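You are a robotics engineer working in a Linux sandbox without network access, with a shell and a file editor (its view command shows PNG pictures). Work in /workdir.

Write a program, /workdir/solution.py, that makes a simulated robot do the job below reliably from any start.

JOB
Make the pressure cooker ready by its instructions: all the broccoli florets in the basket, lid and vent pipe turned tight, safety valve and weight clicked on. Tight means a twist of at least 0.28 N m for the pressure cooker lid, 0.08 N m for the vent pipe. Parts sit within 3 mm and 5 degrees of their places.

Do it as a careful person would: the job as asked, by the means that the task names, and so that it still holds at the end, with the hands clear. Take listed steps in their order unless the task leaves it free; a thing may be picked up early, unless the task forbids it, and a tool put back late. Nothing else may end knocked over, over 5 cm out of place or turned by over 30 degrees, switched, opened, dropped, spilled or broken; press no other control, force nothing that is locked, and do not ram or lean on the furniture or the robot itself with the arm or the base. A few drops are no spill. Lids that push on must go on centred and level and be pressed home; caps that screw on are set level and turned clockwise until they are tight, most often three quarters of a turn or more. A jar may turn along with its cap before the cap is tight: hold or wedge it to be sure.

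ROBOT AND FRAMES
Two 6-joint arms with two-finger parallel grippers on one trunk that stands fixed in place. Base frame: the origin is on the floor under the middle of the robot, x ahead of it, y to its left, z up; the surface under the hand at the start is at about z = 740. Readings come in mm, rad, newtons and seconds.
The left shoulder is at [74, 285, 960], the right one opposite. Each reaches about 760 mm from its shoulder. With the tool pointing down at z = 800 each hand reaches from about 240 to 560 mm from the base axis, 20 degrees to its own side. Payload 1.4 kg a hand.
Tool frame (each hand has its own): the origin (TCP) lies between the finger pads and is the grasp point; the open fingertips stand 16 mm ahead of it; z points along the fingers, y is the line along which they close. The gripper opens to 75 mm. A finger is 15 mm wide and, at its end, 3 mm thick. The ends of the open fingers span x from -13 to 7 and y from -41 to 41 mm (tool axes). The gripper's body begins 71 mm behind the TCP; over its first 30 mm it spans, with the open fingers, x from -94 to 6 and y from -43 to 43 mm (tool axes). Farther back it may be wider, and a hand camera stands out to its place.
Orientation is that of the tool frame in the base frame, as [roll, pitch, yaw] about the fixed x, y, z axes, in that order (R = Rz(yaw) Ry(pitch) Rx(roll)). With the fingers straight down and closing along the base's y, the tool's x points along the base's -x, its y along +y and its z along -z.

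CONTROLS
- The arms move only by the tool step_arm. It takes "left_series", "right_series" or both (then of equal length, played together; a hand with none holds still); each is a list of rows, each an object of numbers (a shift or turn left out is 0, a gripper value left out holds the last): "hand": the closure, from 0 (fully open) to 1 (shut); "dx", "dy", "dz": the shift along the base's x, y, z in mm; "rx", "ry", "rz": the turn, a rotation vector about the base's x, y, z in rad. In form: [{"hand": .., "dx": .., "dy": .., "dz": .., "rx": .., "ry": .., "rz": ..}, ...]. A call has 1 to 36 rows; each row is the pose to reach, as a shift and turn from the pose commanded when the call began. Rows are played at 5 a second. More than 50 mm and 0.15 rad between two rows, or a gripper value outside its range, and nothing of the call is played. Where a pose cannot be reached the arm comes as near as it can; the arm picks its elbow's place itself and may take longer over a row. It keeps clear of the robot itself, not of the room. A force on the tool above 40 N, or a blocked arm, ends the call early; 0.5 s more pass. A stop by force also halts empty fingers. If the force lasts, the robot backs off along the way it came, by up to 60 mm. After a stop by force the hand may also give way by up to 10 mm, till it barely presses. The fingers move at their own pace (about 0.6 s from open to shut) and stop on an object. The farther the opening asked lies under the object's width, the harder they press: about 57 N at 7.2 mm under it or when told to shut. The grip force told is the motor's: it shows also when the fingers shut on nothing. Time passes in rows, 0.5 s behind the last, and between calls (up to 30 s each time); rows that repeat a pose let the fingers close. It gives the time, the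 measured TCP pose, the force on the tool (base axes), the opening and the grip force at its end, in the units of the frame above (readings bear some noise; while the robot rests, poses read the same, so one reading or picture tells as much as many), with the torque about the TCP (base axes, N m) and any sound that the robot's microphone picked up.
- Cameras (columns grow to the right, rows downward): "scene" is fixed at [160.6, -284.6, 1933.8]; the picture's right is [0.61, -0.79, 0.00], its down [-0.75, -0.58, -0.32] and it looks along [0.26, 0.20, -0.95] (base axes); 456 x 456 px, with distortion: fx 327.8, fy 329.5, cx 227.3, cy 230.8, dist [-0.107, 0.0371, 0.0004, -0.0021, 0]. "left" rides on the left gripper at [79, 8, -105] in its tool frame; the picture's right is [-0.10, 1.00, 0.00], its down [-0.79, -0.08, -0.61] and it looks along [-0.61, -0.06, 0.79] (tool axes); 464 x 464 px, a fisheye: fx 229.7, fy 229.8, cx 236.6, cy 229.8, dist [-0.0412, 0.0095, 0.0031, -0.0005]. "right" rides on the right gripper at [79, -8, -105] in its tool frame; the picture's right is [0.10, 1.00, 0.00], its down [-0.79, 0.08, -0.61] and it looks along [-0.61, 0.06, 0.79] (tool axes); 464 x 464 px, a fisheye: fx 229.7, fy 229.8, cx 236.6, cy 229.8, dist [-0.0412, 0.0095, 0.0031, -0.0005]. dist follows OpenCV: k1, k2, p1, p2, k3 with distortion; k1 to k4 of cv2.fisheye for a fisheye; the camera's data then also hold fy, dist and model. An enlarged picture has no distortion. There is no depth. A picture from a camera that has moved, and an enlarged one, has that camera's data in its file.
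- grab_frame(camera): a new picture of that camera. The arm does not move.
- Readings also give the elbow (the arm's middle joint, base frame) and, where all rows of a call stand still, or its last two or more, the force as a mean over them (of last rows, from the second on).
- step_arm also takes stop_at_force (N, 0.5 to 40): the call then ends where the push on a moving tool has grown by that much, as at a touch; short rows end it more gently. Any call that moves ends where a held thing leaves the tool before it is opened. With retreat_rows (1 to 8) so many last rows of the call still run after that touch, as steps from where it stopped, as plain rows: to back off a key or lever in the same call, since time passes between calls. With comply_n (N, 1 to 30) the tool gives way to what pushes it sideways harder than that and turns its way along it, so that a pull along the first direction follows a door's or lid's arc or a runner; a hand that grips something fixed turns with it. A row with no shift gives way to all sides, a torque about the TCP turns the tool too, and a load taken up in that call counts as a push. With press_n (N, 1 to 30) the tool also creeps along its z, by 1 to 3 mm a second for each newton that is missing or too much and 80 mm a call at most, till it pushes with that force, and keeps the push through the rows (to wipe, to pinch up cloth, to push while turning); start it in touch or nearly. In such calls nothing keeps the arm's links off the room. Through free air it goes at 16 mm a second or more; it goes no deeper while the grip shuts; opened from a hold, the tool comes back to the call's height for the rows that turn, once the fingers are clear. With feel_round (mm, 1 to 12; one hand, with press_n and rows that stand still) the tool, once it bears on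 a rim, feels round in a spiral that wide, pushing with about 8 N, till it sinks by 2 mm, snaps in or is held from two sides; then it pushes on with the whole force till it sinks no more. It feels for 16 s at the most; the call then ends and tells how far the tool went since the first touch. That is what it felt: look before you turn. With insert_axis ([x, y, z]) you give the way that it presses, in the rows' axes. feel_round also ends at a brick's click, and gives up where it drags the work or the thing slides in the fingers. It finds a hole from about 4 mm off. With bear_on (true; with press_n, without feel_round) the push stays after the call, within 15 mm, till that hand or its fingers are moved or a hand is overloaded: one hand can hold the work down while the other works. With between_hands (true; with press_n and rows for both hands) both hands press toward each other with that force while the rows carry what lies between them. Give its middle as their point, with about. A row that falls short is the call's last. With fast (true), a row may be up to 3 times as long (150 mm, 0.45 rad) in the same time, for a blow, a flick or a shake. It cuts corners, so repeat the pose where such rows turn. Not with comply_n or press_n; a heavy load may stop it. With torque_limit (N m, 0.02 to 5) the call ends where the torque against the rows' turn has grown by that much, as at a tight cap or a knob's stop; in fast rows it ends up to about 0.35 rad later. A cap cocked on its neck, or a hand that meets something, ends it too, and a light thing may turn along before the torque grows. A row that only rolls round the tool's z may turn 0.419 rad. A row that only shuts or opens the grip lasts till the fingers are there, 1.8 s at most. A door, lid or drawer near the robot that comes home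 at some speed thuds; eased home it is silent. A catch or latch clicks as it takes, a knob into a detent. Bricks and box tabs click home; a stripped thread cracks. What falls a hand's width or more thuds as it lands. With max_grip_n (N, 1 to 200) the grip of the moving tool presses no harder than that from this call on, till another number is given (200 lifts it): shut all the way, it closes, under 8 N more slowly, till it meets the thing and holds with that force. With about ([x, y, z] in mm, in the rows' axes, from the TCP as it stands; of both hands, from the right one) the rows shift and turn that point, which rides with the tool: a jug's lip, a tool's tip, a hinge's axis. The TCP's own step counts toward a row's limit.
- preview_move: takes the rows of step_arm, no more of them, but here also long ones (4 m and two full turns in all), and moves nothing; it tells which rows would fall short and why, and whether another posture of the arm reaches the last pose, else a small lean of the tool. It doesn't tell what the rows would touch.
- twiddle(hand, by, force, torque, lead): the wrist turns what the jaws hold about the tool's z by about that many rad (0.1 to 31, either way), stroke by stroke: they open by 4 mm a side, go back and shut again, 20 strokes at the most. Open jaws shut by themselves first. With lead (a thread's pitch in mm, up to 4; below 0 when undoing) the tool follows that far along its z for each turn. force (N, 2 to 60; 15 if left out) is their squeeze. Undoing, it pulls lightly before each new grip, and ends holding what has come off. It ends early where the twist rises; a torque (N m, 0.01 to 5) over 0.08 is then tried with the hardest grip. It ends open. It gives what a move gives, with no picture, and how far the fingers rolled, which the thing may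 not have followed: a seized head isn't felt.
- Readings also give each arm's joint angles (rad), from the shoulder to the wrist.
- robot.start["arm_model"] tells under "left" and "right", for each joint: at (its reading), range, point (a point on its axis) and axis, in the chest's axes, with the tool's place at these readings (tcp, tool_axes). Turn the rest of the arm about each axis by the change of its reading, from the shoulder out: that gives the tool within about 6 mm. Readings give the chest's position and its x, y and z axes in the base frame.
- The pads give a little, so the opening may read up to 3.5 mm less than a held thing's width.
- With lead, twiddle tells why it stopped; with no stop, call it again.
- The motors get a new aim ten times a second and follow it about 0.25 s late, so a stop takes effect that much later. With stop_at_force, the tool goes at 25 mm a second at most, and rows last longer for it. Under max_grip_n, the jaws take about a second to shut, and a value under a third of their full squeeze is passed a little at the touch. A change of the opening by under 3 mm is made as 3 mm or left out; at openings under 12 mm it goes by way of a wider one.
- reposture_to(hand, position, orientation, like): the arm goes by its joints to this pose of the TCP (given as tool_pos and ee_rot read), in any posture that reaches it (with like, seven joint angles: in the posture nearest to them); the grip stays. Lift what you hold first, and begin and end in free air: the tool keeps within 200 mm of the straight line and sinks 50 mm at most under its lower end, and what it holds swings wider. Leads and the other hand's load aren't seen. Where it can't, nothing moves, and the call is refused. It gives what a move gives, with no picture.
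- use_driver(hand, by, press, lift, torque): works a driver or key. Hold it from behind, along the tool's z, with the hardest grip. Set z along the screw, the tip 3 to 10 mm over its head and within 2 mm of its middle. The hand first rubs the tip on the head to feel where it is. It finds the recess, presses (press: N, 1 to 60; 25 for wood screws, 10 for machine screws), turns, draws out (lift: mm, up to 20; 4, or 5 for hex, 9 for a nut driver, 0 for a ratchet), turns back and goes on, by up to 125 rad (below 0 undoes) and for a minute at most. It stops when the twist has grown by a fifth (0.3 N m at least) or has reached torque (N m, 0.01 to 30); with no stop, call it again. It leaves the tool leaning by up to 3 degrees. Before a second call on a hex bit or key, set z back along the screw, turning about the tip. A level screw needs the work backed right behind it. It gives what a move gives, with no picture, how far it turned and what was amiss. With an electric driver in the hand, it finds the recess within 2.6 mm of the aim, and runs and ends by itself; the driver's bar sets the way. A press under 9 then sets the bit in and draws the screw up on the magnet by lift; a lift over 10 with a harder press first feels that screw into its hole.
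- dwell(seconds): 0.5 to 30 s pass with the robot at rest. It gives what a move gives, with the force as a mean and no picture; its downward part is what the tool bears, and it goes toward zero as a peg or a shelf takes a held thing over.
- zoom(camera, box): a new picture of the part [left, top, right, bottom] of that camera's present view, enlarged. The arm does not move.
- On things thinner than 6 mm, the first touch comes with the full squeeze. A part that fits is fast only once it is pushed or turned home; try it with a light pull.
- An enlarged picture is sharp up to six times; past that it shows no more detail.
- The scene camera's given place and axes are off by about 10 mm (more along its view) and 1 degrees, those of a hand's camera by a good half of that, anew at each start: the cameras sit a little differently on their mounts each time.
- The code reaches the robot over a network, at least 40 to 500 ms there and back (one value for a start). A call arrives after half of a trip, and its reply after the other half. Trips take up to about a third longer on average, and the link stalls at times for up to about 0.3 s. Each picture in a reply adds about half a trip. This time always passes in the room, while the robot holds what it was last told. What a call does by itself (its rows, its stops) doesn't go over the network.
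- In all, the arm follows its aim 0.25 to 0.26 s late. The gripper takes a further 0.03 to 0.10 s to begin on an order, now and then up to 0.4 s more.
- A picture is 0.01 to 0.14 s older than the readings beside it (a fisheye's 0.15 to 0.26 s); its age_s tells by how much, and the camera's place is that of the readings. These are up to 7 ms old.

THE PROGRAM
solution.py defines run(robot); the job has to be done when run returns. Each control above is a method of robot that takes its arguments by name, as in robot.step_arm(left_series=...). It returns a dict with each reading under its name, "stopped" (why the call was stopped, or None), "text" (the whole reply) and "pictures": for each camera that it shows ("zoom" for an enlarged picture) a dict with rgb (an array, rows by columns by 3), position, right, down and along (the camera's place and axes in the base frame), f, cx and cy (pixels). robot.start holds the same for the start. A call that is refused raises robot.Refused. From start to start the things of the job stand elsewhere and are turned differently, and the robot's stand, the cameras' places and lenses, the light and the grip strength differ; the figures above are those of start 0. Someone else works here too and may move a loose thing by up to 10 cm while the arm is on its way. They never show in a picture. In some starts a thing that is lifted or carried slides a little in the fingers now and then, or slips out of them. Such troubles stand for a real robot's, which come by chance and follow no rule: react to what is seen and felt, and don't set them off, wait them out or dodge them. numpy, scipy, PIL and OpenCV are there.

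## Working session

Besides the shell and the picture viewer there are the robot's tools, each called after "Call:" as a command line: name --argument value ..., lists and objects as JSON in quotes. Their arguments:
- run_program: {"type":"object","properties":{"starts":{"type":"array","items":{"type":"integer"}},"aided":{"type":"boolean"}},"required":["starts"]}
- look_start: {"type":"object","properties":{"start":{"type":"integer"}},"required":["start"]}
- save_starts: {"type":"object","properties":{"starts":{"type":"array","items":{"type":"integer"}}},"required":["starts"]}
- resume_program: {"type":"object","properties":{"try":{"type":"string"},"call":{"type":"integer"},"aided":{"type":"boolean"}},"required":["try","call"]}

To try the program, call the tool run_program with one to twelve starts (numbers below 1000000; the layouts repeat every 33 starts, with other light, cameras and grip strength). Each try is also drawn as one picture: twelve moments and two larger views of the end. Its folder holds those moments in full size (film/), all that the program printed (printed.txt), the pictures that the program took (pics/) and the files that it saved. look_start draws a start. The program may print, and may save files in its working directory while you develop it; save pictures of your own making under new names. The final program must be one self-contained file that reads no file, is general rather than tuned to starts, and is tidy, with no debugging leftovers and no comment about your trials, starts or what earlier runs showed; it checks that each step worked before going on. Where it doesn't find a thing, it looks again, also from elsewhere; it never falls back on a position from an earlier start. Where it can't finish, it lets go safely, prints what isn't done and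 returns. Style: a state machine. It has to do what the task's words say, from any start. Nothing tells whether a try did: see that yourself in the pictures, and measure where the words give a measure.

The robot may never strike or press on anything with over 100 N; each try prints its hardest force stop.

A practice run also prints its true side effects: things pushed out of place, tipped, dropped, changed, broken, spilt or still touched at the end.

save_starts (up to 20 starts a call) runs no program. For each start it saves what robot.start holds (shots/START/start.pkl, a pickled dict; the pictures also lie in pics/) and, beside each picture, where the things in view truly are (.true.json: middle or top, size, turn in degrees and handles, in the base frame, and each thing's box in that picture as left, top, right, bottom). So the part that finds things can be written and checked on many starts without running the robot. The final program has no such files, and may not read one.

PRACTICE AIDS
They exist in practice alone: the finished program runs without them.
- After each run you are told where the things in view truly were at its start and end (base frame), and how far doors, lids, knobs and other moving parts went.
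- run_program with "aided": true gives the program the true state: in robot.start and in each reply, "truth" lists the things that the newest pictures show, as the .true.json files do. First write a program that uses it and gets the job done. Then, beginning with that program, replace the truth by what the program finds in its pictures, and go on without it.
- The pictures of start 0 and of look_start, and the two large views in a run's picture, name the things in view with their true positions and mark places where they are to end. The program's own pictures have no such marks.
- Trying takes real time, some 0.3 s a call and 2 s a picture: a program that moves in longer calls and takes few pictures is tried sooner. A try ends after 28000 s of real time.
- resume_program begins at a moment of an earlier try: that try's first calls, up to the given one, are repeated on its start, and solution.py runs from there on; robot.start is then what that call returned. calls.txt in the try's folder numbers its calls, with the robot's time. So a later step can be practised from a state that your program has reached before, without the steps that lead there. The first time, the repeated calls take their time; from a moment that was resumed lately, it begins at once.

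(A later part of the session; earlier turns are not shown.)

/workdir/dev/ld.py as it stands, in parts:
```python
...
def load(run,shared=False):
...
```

Call:
run_program --starts '[111,112,113,114,115,116,117,118,119,120,121]'

```text
start 111: the program ran to its end; ended at 1210 s after 653 calls; force stops 0; side effects: none; picture: runs/054_start111/film.png
truly, at the start (base frame, mm): pressure cooker pot middle [470.0, 60.0, 797.0], turned -90.0 degrees; steamer trivet middle [338.0, 285.0, 752.0], turned -88.0 degrees; steamer basket middle [335.0, -140.0, 777.0], turned -90.0 degrees; broccoli floret middle [280.0, 135.0, 768.0], turned -90.0 degrees; broccoli floret middle [280.0, 60.0, 769.0], turned -90.0 degrees; broccoli floret middle [280.0, -15.0, 768.0], turned -90.0 degrees; sealing ring middle [490.0, -295.0, 759.0], turned -90.0 degrees; pressure cooker lid middle [616.0, 422.0, 769.0], turned 139.0 degrees; safety valve middle [452.0, 228.0, 750.0], turned 115.0 degrees; vent pipe middle [270.0, -284.0, 748.0], turned -170.0 degrees; pressure weight middle [332.0, -335.0, 756.0], turned 70.0 degrees; cream prep board middle [285.0, 60.0, 744.0], turned -90.0 degrees; long drying board middle [490.0, -295.0, 747.0], turned -90.0 degrees; valve holder middle [310.0, 410.0, 744.0], turned -90.0 degrees
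truly, at the end (base frame, mm): pressure cooker pot middle [400.0, 266.0, 797.0], turned -2.0 degrees; pressure cooker lid middle [400.0, 266.0, 874.0], turned 29.0 degrees; safety valve middle [355.0, 241.0, 882.0], turned 83.0 degrees; vent pipe middle [446.0, 291.0, 887.0], turned 142.0 degrees; pressure weight middle [446.0, 291.0, 903.0], turned -91.0 degrees; valve holder middle [310.0, 410.0, 744.0], turned -90.0 degrees; long drying board middle [490.0, -295.0, 747.0], turned -90.0 degrees
Trouble: the left arm was stopped: stopped in row 5 (left hand): the held thing left the tool; the commanded pose is now the measured one.
Trouble: the right arm was stopped: stopped in row 5 (right hand): the held thing left the tool; the commanded pose is now the measured one.
Trouble: the left arm was stopped: stopped in row 5 (left hand): the held thing left the tool; the commanded pose is now the measured one.
Done.

start 112: the program ran to its end; ended at 997 s after 553 calls; force stops 0; side effects: none; picture: runs/054_start112/film.png
truly, at the start (base frame, mm): pressure cooker pot middle [620.0, -40.0, 797.0], turned -90.0 degrees; steamer trivet middle [475.0, 178.0, 752.0], turned -76.0 degrees; steamer basket middle [485.0, -240.0, 777.0], turned -90.0 degrees; broccoli floret middle [430.0, 35.0, 768.0], turned -90.0 degrees; broccoli floret middle [430.0, -40.0, 769.0], turned -90.0 degrees; broccoli floret middle [430.0, -115.0, 768.0], turned -90.0 degrees; sealing ring middle [627.0, -411.0, 759.0], turned -94.0 degrees; pressure cooker lid middle [669.0, 307.0, 769.0], turned -92.0 degrees; safety valve middle [509.0, 428.0, 750.0], turned -118.0 degrees; vent pipe middle [416.0, -415.0, 748.0], turned -137.0 degrees; pressure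 weight middle [491.0, -454.0, 756.0], turned 31.0 degrees; valve holder middle [460.0, 310.0, 744.0], turned -90.0 degrees
truly, at the end (base frame, mm): pressure cooker pot middle [432.0, 196.0, 797.0], turned -15.0 degrees; pressure cooker lid middle [432.0, 196.0, 874.0], turned 168.0 degrees; safety valve middle [482.0, 185.0, 882.0], turned -47.0 degrees; vent pipe middle [381.0, 207.0, 887.0], turned -20.0 degrees; pressure weight middle [381.0, 207.0, 903.0], turned 43.0 degrees
Done.

start 113: the program ran to its end; ended at 1020 s after 584 calls; force stops 0; side effects: none; picture: runs/054_start113/film.png
truly, at the start (base frame, mm): pressure cooker pot middle [551.0, 62.0, 797.0], turned 81.0 degrees; steamer trivet middle [317.0, 218.0, 752.0], turned -71.0 degrees; steamer basket middle [301.0, -209.0, 777.0], turned -85.0 degrees; broccoli floret middle [308.0, 81.0, 768.0], turned -94.0 degrees; broccoli floret middle [303.0, 6.0, 769.0], turned -94.0 degrees; broccoli floret middle [252.0, -53.0, 759.0], turned 152.0 degrees; sealing ring middle [495.0, -342.0, 759.0], turned -91.0 degrees; pressure cooker lid middle [624.0, 351.0, 769.0], turned 84.0 degrees; safety valve middle [339.0, 458.0, 750.0], turned 107.0 degrees; vent pipe middle [368.0, -410.0, 748.0], turned -89.0 degrees; pressure weight middle [295.0, -410.0, 756.0], turned 45.0 degrees; valve holder middle [310.0, 360.0, 744.0], turned -90.0 degrees; cream prep board middle [308.0, 6.0, 744.0], turned -94.0 degrees; long drying board middle [495.0, -342.0, 747.0], turned -91.0 degrees
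truly, at the end (base frame, mm): pressure cooker pot middle [415.0, 240.0, 797.0], turned -1.0 degrees; pressure cooker lid middle [415.0, 240.0, 874.0], turned -70.0 degrees; safety valve middle [397.0, 289.0, 882.0], turned 92.0 degrees; vent pipe middle [433.0, 191.0, 887.0], turned -170.0 degrees; pressure weight middle [433.0, 191.0, 903.0], turned -111.0 degrees; valve holder middle [310.0, 360.0, 744.0], turned -90.0 degrees; long drying board middle [496.0, -342.0, 747.0], turned -90.0 degrees
Done.

start 114: the program ran to its end; ended at 1062 s after 577 calls; force stops 0; side effects: none; picture: runs/054_start114/film.png
truly, at the start (base frame, mm): pressure cooker pot middle [684.0, 57.0, 797.0], turned -84.0 degrees; steamer trivet middle [543.0, 377.0, 752.0], turned -79.0 degrees; steamer basket middle [485.0, -40.0, 777.0], turned -90.0 degrees; broccoli floret middle [453.0, 230.0, 768.0], turned -88.0 degrees; broccoli floret middle [411.0, 148.0, 765.0], turned -45.0 degrees; broccoli floret middle [459.0, 80.0, 768.0], turned -88.0 degrees; sealing ring middle [666.0, -195.0, 759.0], turned -83.0 degrees; pressure cooker lid middle [729.0, 595.0, 769.0], turned -102.0 degrees; safety valve middle [399.0, 445.0, 750.0], turned 86.0 degrees; vent pipe middle [490.0, -168.0, 748.0], turned 22.0 degrees; pressure weight middle [544.0, -376.0, 756.0], turned -110.0 degrees; valve holder middle [460.0, 510.0, 744.0], turned -90.0 degrees; cream prep board middle [461.0, 155.0, 744.0], turned -88.0 degrees
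truly, at the end (base frame, mm): pressure cooker pot middle [419.0, 410.0, 797.0], turned -163.0 degrees; pressure cooker lid middle [419.0, 410.0, 874.0], turned -22.0 degrees; safety valve middle [371.0, 429.0, 882.0], turned 55.0 degrees; vent pipe middle [468.0, 390.0, 887.0], turned 30.0 degrees; pressure weight middle [468.0, 390.0, 903.0], turned -152.0 degrees; valve holder middle [460.0, 510.0, 744.0], turned -90.0 degrees
Done.

start 115: the program ran to its end; ended at 1033 s after 556 calls; force stops 0; side effects: none; picture: runs/054_start115/film.png
truly, at the start (base frame, mm): pressure cooker pot middle [470.0, 160.0, 797.0], turned -90.0 degrees; steamer trivet middle [379.0, 384.0, 752.0], turned -85.0 degrees; steamer basket middle [335.0, -40.0, 777.0], turned -90.0 degrees; broccoli floret middle [280.0, 235.0, 768.0], turned -90.0 degrees; broccoli floret middle [260.0, 153.0, 769.0], turned -166.0 degrees; broccoli floret middle [298.0, 81.0, 768.0], turned 80.0 degrees; sealing ring middle [487.0, -209.0, 759.0], turned -95.0 degrees; pressure cooker lid middle [585.0, 516.0, 769.0], turned 85.0 degrees; safety valve middle [238.0, 406.0, 750.0], turned -16.0 degrees; vent pipe middle [280.0, -250.0, 748.0], turned -112.0 degrees; pressure weight middle [347.0, -158.0, 756.0], turned -123.0 degrees; cream prep board middle [285.0, 160.0, 744.0], turned -90.0 degrees; long drying board middle [487.0, -209.0, 747.0], turned -95.0 degrees; valve holder middle [310.0, 510.0, 744.0], turned -90.0 degrees
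truly, at the end (base frame, mm): pressure cooker pot middle [405.0, 372.0, 797.0], turned -157.0 degrees; pressure cooker lid middle [405.0, 372.0, 874.0], turned -8.0 degrees; safety valve middle [354.0, 379.0, 882.0], turned -80.0 degrees; vent pipe middle [457.0, 365.0, 887.0], turned 124.0 degrees; pressure weight middle [457.0, 365.0, 903.0], turned -113.0 degrees; valve holder middle [310.0, 510.0, 744.0], turned -90.0 degrees; long drying board middle [488.0, -209.0, 747.0], turned -95.0 degrees; cream prep board middle [284.0, 160.0, 744.0], turned -90.0 degrees
Done.

start 116: the program ran to its end; ended at 981 s after 531 calls; force stops 0; side effects: none; picture: runs/054_start116/film.png
truly, at the start (base frame, mm): pressure cooker pot middle [470.0, 160.0, 797.0], turned -90.0 degrees; steamer trivet middle [339.0, 379.0, 752.0], turned -75.0 degrees; steamer basket middle [335.0, -40.0, 777.0], turned -90.0 degrees; broccoli floret middle [280.0, 235.0, 768.0], turned -90.0 degrees; broccoli floret middle [243.0, 162.0, 764.0], turned 92.0 degrees; broccoli floret middle [299.0, 79.0, 768.0], turned -129.0 degrees; sealing ring middle [474.0, -216.0, 759.0], turned -83.0 degrees; pressure cooker lid middle [628.0, 424.0, 769.0], turned 9.0 degrees; safety valve middle [377.0, 660.0, 750.0], turned -154.0 degrees; vent pipe middle [226.0, -98.0, 748.0], turned 75.0 degrees; pressure weight middle [269.0, -258.0, 756.0], turned -79.0 degrees; cream prep board middle [285.0, 160.0, 744.0], turned -90.0 degrees; long drying board middle [474.0, -216.0, 747.0], turned -83.0 degrees; valve holder middle [310.0, 510.0, 744.0], turned -90.0 degrees
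truly, at the end (base frame, mm): pressure cooker pot middle [422.0, 353.0, 797.0], turned -167.0 degrees; pressure cooker lid middle [422.0, 353.0, 874.0], turned -37.0 degrees; safety valve middle [381.0, 385.0, 882.0], turned 68.0 degrees; vent pipe middle [464.0, 322.0, 887.0], turned -63.0 degrees; pressure weight middle [464.0, 322.0, 903.0], turned -78.0 degrees; valve holder middle [310.0, 510.0, 744.0], turned -90.0 degrees; long drying board middle [474.0, -216.0, 747.0], turned -83.0 degrees; cream prep board middle [279.0, 155.0, 744.0], turned -88.0 degrees
Done.

start 117: the program ran to its end; ended at 918 s after 525 calls; force stops 0; side effects: none; picture: runs/054_start117/film.png
truly, at the start (base frame, mm): pressure cooker pot middle [595.0, 148.0, 797.0], turned -164.0 degrees; steamer trivet middle [341.0, 307.0, 752.0], turned -75.0 degrees; steamer basket middle [335.0, -90.0, 777.0], turned -90.0 degrees; broccoli floret middle [322.0, 182.0, 768.0], turned -90.0 degrees; broccoli floret middle [323.0, 107.0, 769.0], turned -90.0 degrees; broccoli floret middle [322.0, 32.0, 768.0], turned -90.0 degrees; sealing ring middle [467.0, -254.0, 759.0], turned -85.0 degrees; pressure cooker lid middle [629.0, 477.0, 769.0], turned -10.0 degrees; safety valve middle [420.0, 601.0, 750.0], turned -86.0 degrees; vent pipe middle [293.0, -204.0, 748.0], turned 48.0 degrees; pressure weight middle [230.0, -247.0, 756.0], turned -130.0 degrees; cream prep board middle [327.0, 107.0, 744.0], turned -90.0 degrees; long drying board middle [467.0, -254.0, 747.0], turned -85.0 degrees; valve holder middle [310.0, 460.0, 744.0], turned -90.0 degrees
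truly, at the end (base frame, mm): pressure cooker pot middle [420.0, 344.0, 797.0], turned -172.0 degrees; pressure cooker lid middle [420.0, 344.0, 874.0], turned -16.0 degrees; safety valve middle [370.0, 359.0, 882.0], turned 178.0 degrees; vent pipe middle [470.0, 330.0, 888.0], turned 168.0 degrees; pressure weight middle [470.0, 330.0, 903.0], turned -167.0 degrees; valve holder middle [310.0, 460.0, 744.0], turned -90.0 degrees; long drying board middle [467.0, -254.0, 747.0], turned -85.0 degrees; cream prep board middle [327.0, 107.0, 744.0], turned -90.0 degrees
Done.

start 118: the program ran to its end; ended at 1046 s after 607 calls; force stops 0; side effects: none; picture: runs/054_start118/film.png
truly, at the start (base frame, mm): pressure cooker pot middle [647.0, -151.0, 797.0], turned 91.0 degrees; steamer trivet middle [534.0, 81.0, 752.0], turned -105.0 degrees; steamer basket middle [397.0, -262.0, 777.0], turned -92.0 degrees; broccoli floret middle [365.0, 75.0, 768.0], turned -87.0 degrees; broccoli floret middle [370.0, 0.0, 769.0], turned -87.0 degrees; broccoli floret middle [418.0, -42.0, 762.0], turned -96.0 degrees; sealing ring middle [644.0, -401.0, 759.0], turned -104.0 degrees; pressure cooker lid middle [642.0, 344.0, 769.0], turned 38.0 degrees; safety valve middle [404.0, 190.0, 750.0], turned -37.0 degrees; vent pipe middle [413.0, -444.0, 748.0], turned 4.0 degrees; pressure weight middle [349.0, -422.0, 756.0], turned -32.0 degrees; valve holder middle [410.0, 310.0, 744.0], turned -90.0 degrees; cream prep board middle [374.0, 1.0, 744.0], turned -87.0 degrees
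truly, at the end (base frame, mm): pressure cooker pot middle [379.0, 196.0, 797.0], turned 159.0 degrees; pressure cooker lid middle [379.0, 196.0, 874.0], turned -30.0 degrees; safety valve middle [334.0, 222.0, 882.0], turned -32.0 degrees; vent pipe middle [424.0, 170.0, 887.0], turned 83.0 degrees; pressure weight middle [424.0, 170.0, 903.0], turned -13.0 degrees; valve holder middle [410.0, 310.0, 744.0], turned -90.0 degrees
Trouble: there is no way to take the lid.
Trouble: the left arm finds no clear way.
Done.

start 119: the program ran to its end; ended at 1048 s after 562 calls; force stops 0; side effects: none; picture: runs/054_start119/film.png
truly, at the start (base frame, mm): pressure cooker pot middle [520.0, 10.0, 797.0], turned -90.0 degrees; steamer trivet middle [373.0, 215.0, 752.0], turned -70.0 degrees; steamer basket middle [385.0, -190.0, 777.0], turned -90.0 degrees; broccoli floret middle [330.0, 85.0, 768.0], turned -90.0 degrees; broccoli floret middle [330.0, 10.0, 769.0], turned -90.0 degrees; broccoli floret middle [337.0, -78.0, 768.0], turned 175.0 degrees; sealing ring middle [572.0, -336.0, 759.0], turned -110.0 degrees; pressure cooker lid middle [626.0, 353.0, 769.0], turned -84.0 degrees; safety valve middle [474.0, 362.0, 750.0], turned 52.0 degrees; vent pipe middle [302.0, -290.0, 748.0], turned 176.0 degrees; pressure weight middle [377.0, -426.0, 756.0], turned -161.0 degrees; cream prep board middle [335.0, 10.0, 744.0], turned -90.0 degrees; long drying board middle [572.0, -336.0, 747.0], turned -110.0 degrees; valve holder middle [360.0, 360.0, 744.0], turned -90.0 degrees
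truly, at the end (base frame, mm): pressure cooker pot middle [384.0, 244.0, 797.0], turned -10.0 degrees; pressure cooker lid middle [384.0, 244.0, 874.0], turned 173.0 degrees; safety valve middle [435.0, 238.0, 882.0], turned 59.0 degrees; vent pipe middle [332.0, 250.0, 888.0], turned 157.0 degrees; pressure weight middle [332.0, 250.0, 903.0], turned -63.0 degrees; valve holder middle [360.0, 360.0, 744.0], turned -90.0 degrees
Done.

start 120: the program ran to its end; ended at 1031 s after 611 calls; force stops 0; side effects: none; picture: runs/054_start120/film.png
truly, at the start (base frame, mm): pressure cooker pot middle [560.0, 114.0, 797.0], turned -89.0 degrees; steamer trivet middle [381.0, 314.0, 752.0], turned -75.0 degrees; steamer basket middle [342.0, -114.0, 777.0], turned -92.0 degrees; broccoli floret middle [330.0, 185.0, 768.0], turned -90.0 degrees; broccoli floret middle [270.0, 115.0, 759.0], turned -155.0 degrees; broccoli floret middle [330.0, 35.0, 768.0], turned -90.0 degrees; sealing ring middle [558.0, -269.0, 759.0], turned -86.0 degrees; pressure cooker lid middle [569.0, 423.0, 769.0], turned -81.0 degrees; safety valve middle [372.0, 520.0, 750.0], turned 155.0 degrees; vent pipe middle [361.0, -232.0, 748.0], turned -85.0 degrees; pressure weight middle [297.0, -275.0, 756.0], turned 47.0 degrees; valve holder middle [360.0, 460.0, 744.0], turned -90.0 degrees; cream prep board middle [335.0, 110.0, 744.0], turned -90.0 degrees; long drying board middle [558.0, -269.0, 747.0], turned -86.0 degrees
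truly, at the end (base frame, mm): pressure cooker pot middle [309.0, 332.0, 797.0], turned -180.0 degrees; pressure cooker lid middle [309.0, 332.0, 874.0], turned 81.0 degrees; safety valve middle [301.0, 280.0, 882.0], turned 89.0 degrees; pressure weight middle [317.0, 383.0, 903.0], turned 172.0 degrees; valve holder middle [360.0, 460.0, 744.0], turned -90.0 degrees; long drying board middle [558.0, -269.0, 747.0], turned -86.0 degrees; cream prep board middle [335.0, 110.0, 744.0], turned -90.0 degrees
Trouble: the pot is not where it was.
Trouble: the pot is not where it was.
Done.

start 121: the program ran to its end; ended at 1140 s after 624 calls; force stops 0; side effects: none; picture: runs/054_start121/film.png
truly, at the start (base frame, mm): pressure cooker pot middle [570.0, 10.0, 797.0], turned -90.0 degrees; steamer trivet middle [413.0, 214.0, 752.0], turned -72.0 degrees; steamer basket middle [414.0, -195.0, 777.0], turned -92.0 degrees; broccoli floret middle [394.0, 81.0, 768.0], turned -89.0 degrees; broccoli floret middle [396.0, 6.0, 769.0], turned -89.0 degrees; broccoli floret middle [397.0, -69.0, 768.0], turned -89.0 degrees; sealing ring middle [595.0, -350.0, 759.0], turned -93.0 degrees; pressure cooker lid middle [754.0, 304.0, 769.0], turned 143.0 degrees; safety valve middle [561.0, 227.0, 750.0], turned -151.0 degrees; vent pipe middle [440.0, -334.0, 748.0], turned -124.0 degrees; pressure weight middle [434.0, -426.0, 756.0], turned -71.0 degrees; valve holder middle [410.0, 360.0, 744.0], turned -90.0 degrees; cream prep board middle [400.0, 6.0, 744.0], turned -89.0 degrees; long drying board middle [595.0, -350.0, 747.0], turned -93.0 degrees
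truly, at the end (base frame, mm): pressure cooker pot middle [383.0, 237.0, 797.0], turned -12.0 degrees; pressure cooker lid middle [383.0, 237.0, 874.0], turned 85.0 degrees; safety valve middle [378.0, 186.0, 882.0], turned 93.0 degrees; vent pipe middle [388.0, 289.0, 887.0], turned -12.0 degrees; pressure weight middle [388.0, 289.0, 903.0], turned -67.0 degrees; valve holder middle [410.0, 360.0, 744.0], turned -90.0 degrees
Done.
```

```bash
cd /workdir; cat dev/pm.py; ls runs/054_start120 runs/054_start120/film; ls runs/054_start120/pics | head -5; ls runs/054_start120/pics | wc -l; cat runs/054_start120/printed.txt
```

```text
# pm.py RUN from to [filter] [size] : montage of a run's own pictures -> tmp/a.png
import sys,glob,os,cv2,numpy as np
run,a,b=sys.argv[1],int(sys.argv[2]),int(sys.argv[3]); flt=sys.argv[4] if len(sys.argv)>4 else ''; S=int(sys.argv[5]) if len(sys.argv)>5 else 260
fs=[f for f in sorted(glob.glob('/workdir/runs/%s/pics/*.png'%run)) if a<=int(os.path.basename(f).split('_')[0])<=b and flt in os.path.basename(f)]
ims=[]
for f in fs[:30]:
    im=cv2.resize(cv2.imread(f),(S,S),interpolation=cv2.INTER_AREA); cv2.putText(im,os.path.basename(f)[:-4],(3,14),0,0.45,(0,255,255),1); ims.append(im)
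n=max(1,1300//S)
while len(ims)%n: ims.append(np.zeros((S,S,3),np.uint8))
cv2.imwrite('/workdir/tmp/a.png',np.vstack([np.hstack(ims[i:i+n]) for i in range(0,len(ims),n)])); print(len(fs))
runs/054_start120:
calls.txt
film
film.png
pics
printed.txt
solution.py

runs/054_start120/film:
00_0s.png
01_41s.png
02_88s.png
03_129s.png
04_180s.png
05_252s.png
06_312s.png
07_445s.png
08_618s.png
09_809s.png
10_904s.png
11_1031s.png
000_left.json
000_left.png
000_right.json
000_right.png
000_scene.json
318
Trouble: the pot is not where it was.
Trouble: the pot is not where it was.
Done.
```

View /workdir/runs/054_start120/film.png

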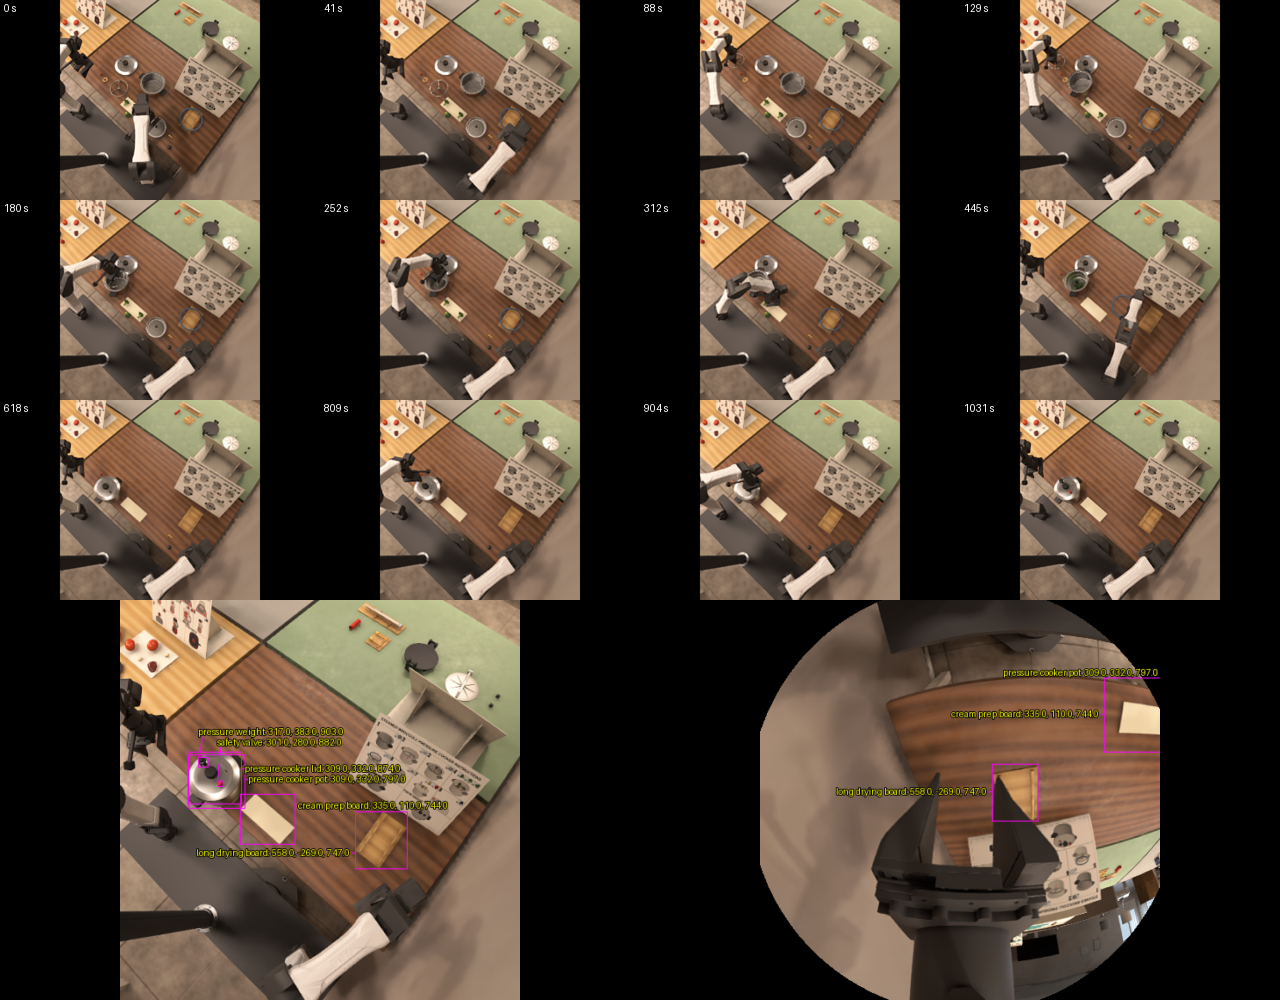

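```bash
cd /workdir && cat > dev/inpot.py <<'E'
# inpot.py RUNPREFIX : for each try the last look into the open pot from above, and the last close look at the lid -> tmp/a.png
import sys,glob,os,cv2,json,numpy as np
ims=[];S=212
for d in sorted(glob.glob('/workdir/runs/%s_start*'%sys.argv[1])):
    fs=sorted(glob.glob(d+'/pics/*.png'),key=lambda f:int(os.path.basename(f).split('_')[0])); best=None
    for f in fs:
        if 'left' not in f: continue
        im=cv2.imread(f).astype(float)+8; c=im[110:330,120:350]
        g=((c[...,1]>1.22*c[...,2])&(c[...,1]>1.3*c[...,0]))
        if g.sum()>900 and np.all(np.abs(np.argwhere(g).mean(0)-[100,115])<50): best=f
    z=[f for f in fs if 'zoom' in f][-1]
    for f,crop in ((best,True),(z,False)):
        im=cv2.imread(f) if f else np.zeros((464,464,3),np.uint8)
        if crop: im=im[70:350,96:376]
        im=cv2.resize(im,(S,S),interpolation=cv2.INTER_AREA); im=np.clip(255*(im/255.)**.7,0,255).astype(np.uint8)
        cv2.putText(im,d.split('start')[1]+' '+(os.path.basename(f)[:-4] if f else '-'),(3,14),0,0.45,(0,255,255),1); ims.append(im)
while len(ims)%6: ims.append(np.zeros((S,S,3),np.uint8))
cv2.imwrite('/workdir/tmp/a.png',np.vstack([np.hstack(ims[i:i+6]) for i in range(0,len(ims),6)]))
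E
python3 dev/inpot.py 054
```

```text
(no output)
```

View /workdir/tmp/a.png

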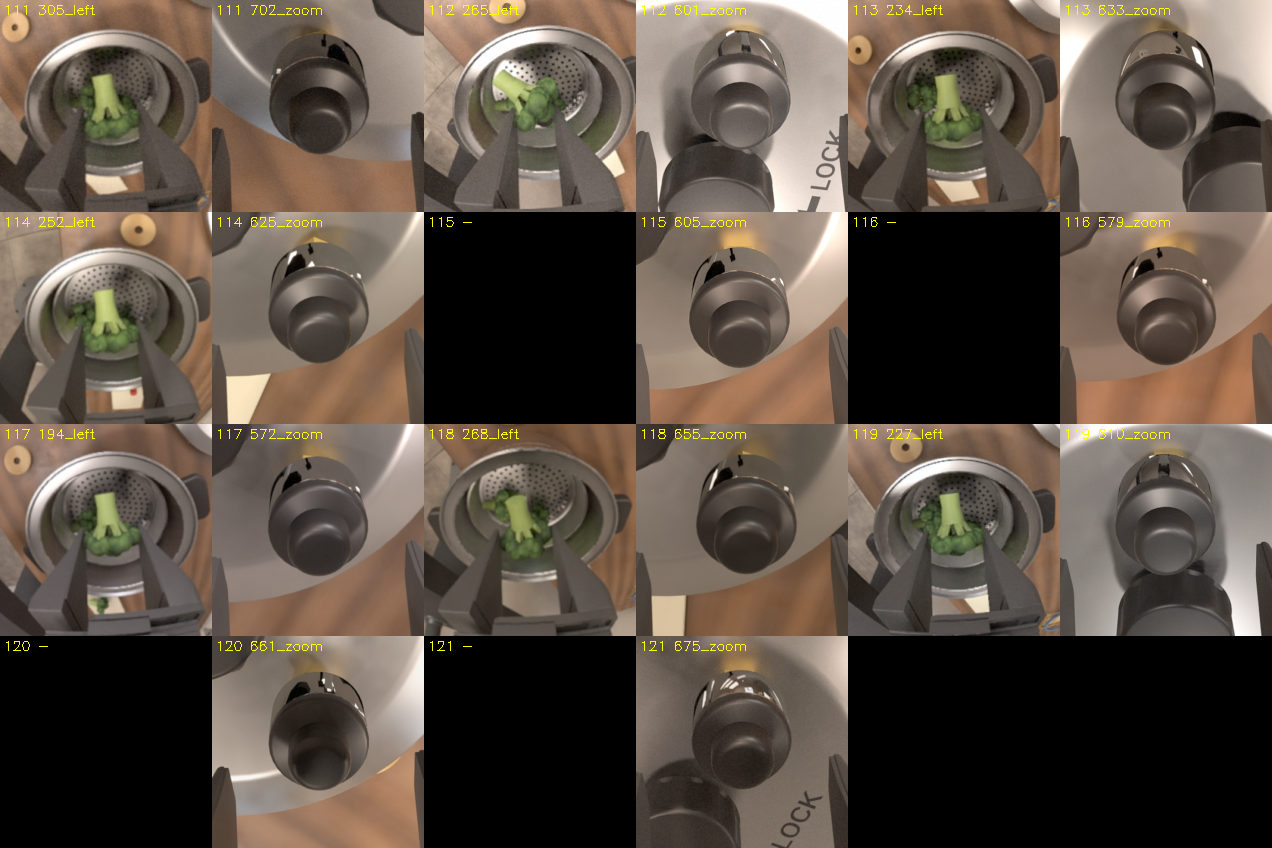

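```bash
cd /workdir && cat runs/054_start120/pics/661_zoom.json | head -c 400; python3 - <<'E'
s=open('/workdir/dev/inpot.py').read()
a=s.index("        im=cv2.imread(f).astype"); b=s.index("    z=[f")
s=s[:a]+"""        p=json.load(open(f[:-4]+'.json')); p=p.get('camera',p) if isinstance(p.get('camera',p),dict) else p
        if not 1025<p['position'][2]<1060 or p['along'][2]>-.76: continue
        im=cv2.imread(f).astype(float)+8; c=im[90:260,150:330]; c=c/np.median(c,(0,1))
        if ((c[...,1]>1.25*c[...,2])&(c[...,1]>1.25*c[...,0])).sum()>250: best=f
"""+s[b:]
s=s.replace("for f,crop in ((best,True),(z,False)):","for f,crop in ((best,True),):").replace("S=212","S=318").replace("%6","%4").replace("i+6","i+4").replace("len(ims),6","len(ims),4").replace("im[70:350,96:376]","im[70:290,126:346]")
open('/workdir/dev/inpot.py','w').write(s)
E
python3 dev/inpot.py 054
```

```text
{"position": [249.8, 335.9, 1039.3], "right": [-0.6037, 0.7968, 0.028], "down": [0.6176, 0.4451, 0.6484], "along": [0.5042, 0.4087, -0.7608], "f": 1199.2, "cx": 227.6, "cy": 447.0, "age_s": 0.211}
```

View /workdir/tmp/a.png

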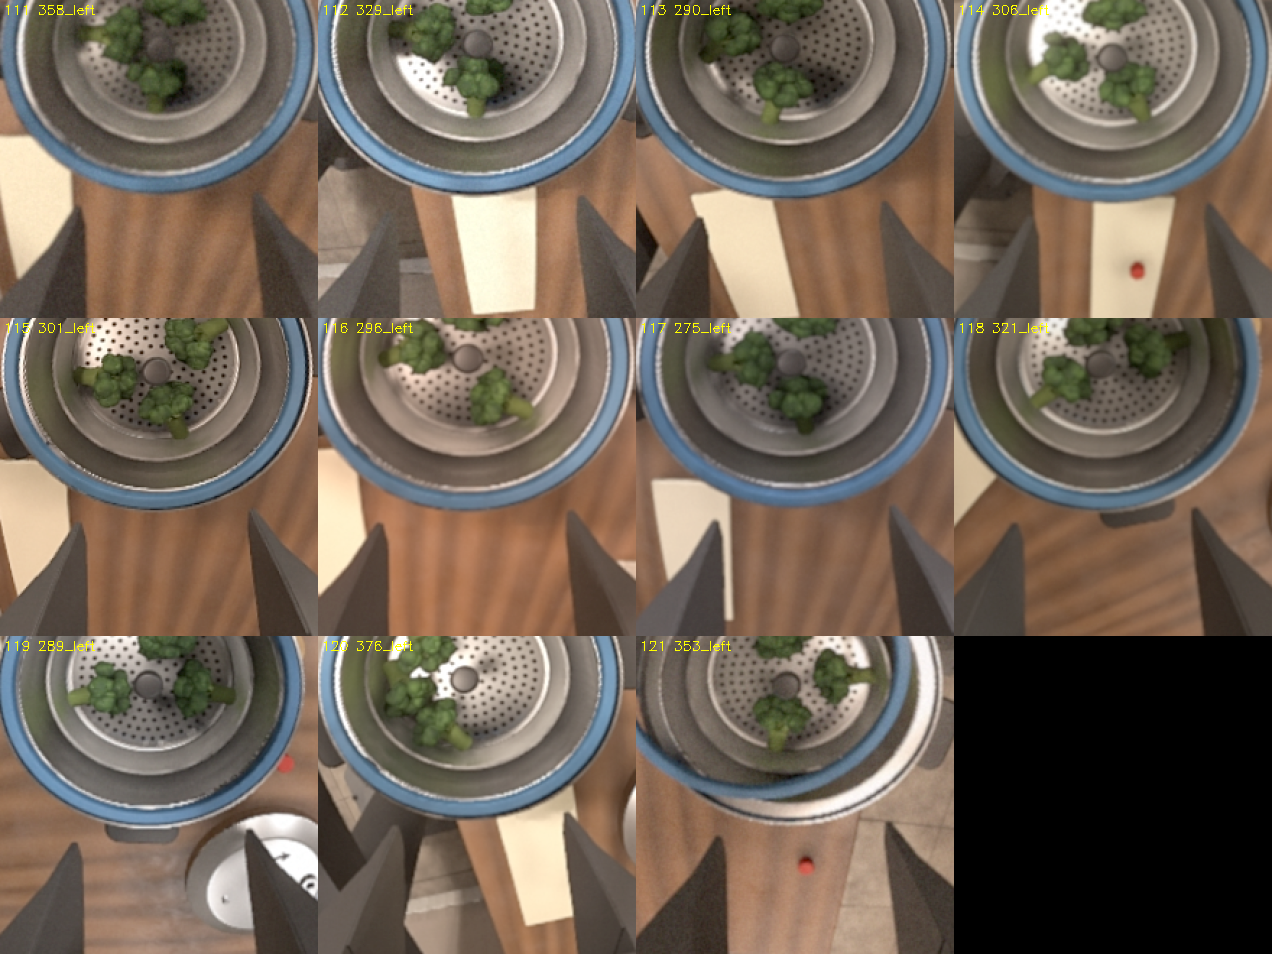

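```bash
cd /workdir && python3 dev/pm.py 054_start121 325 440 left 260
```

```text
26
```

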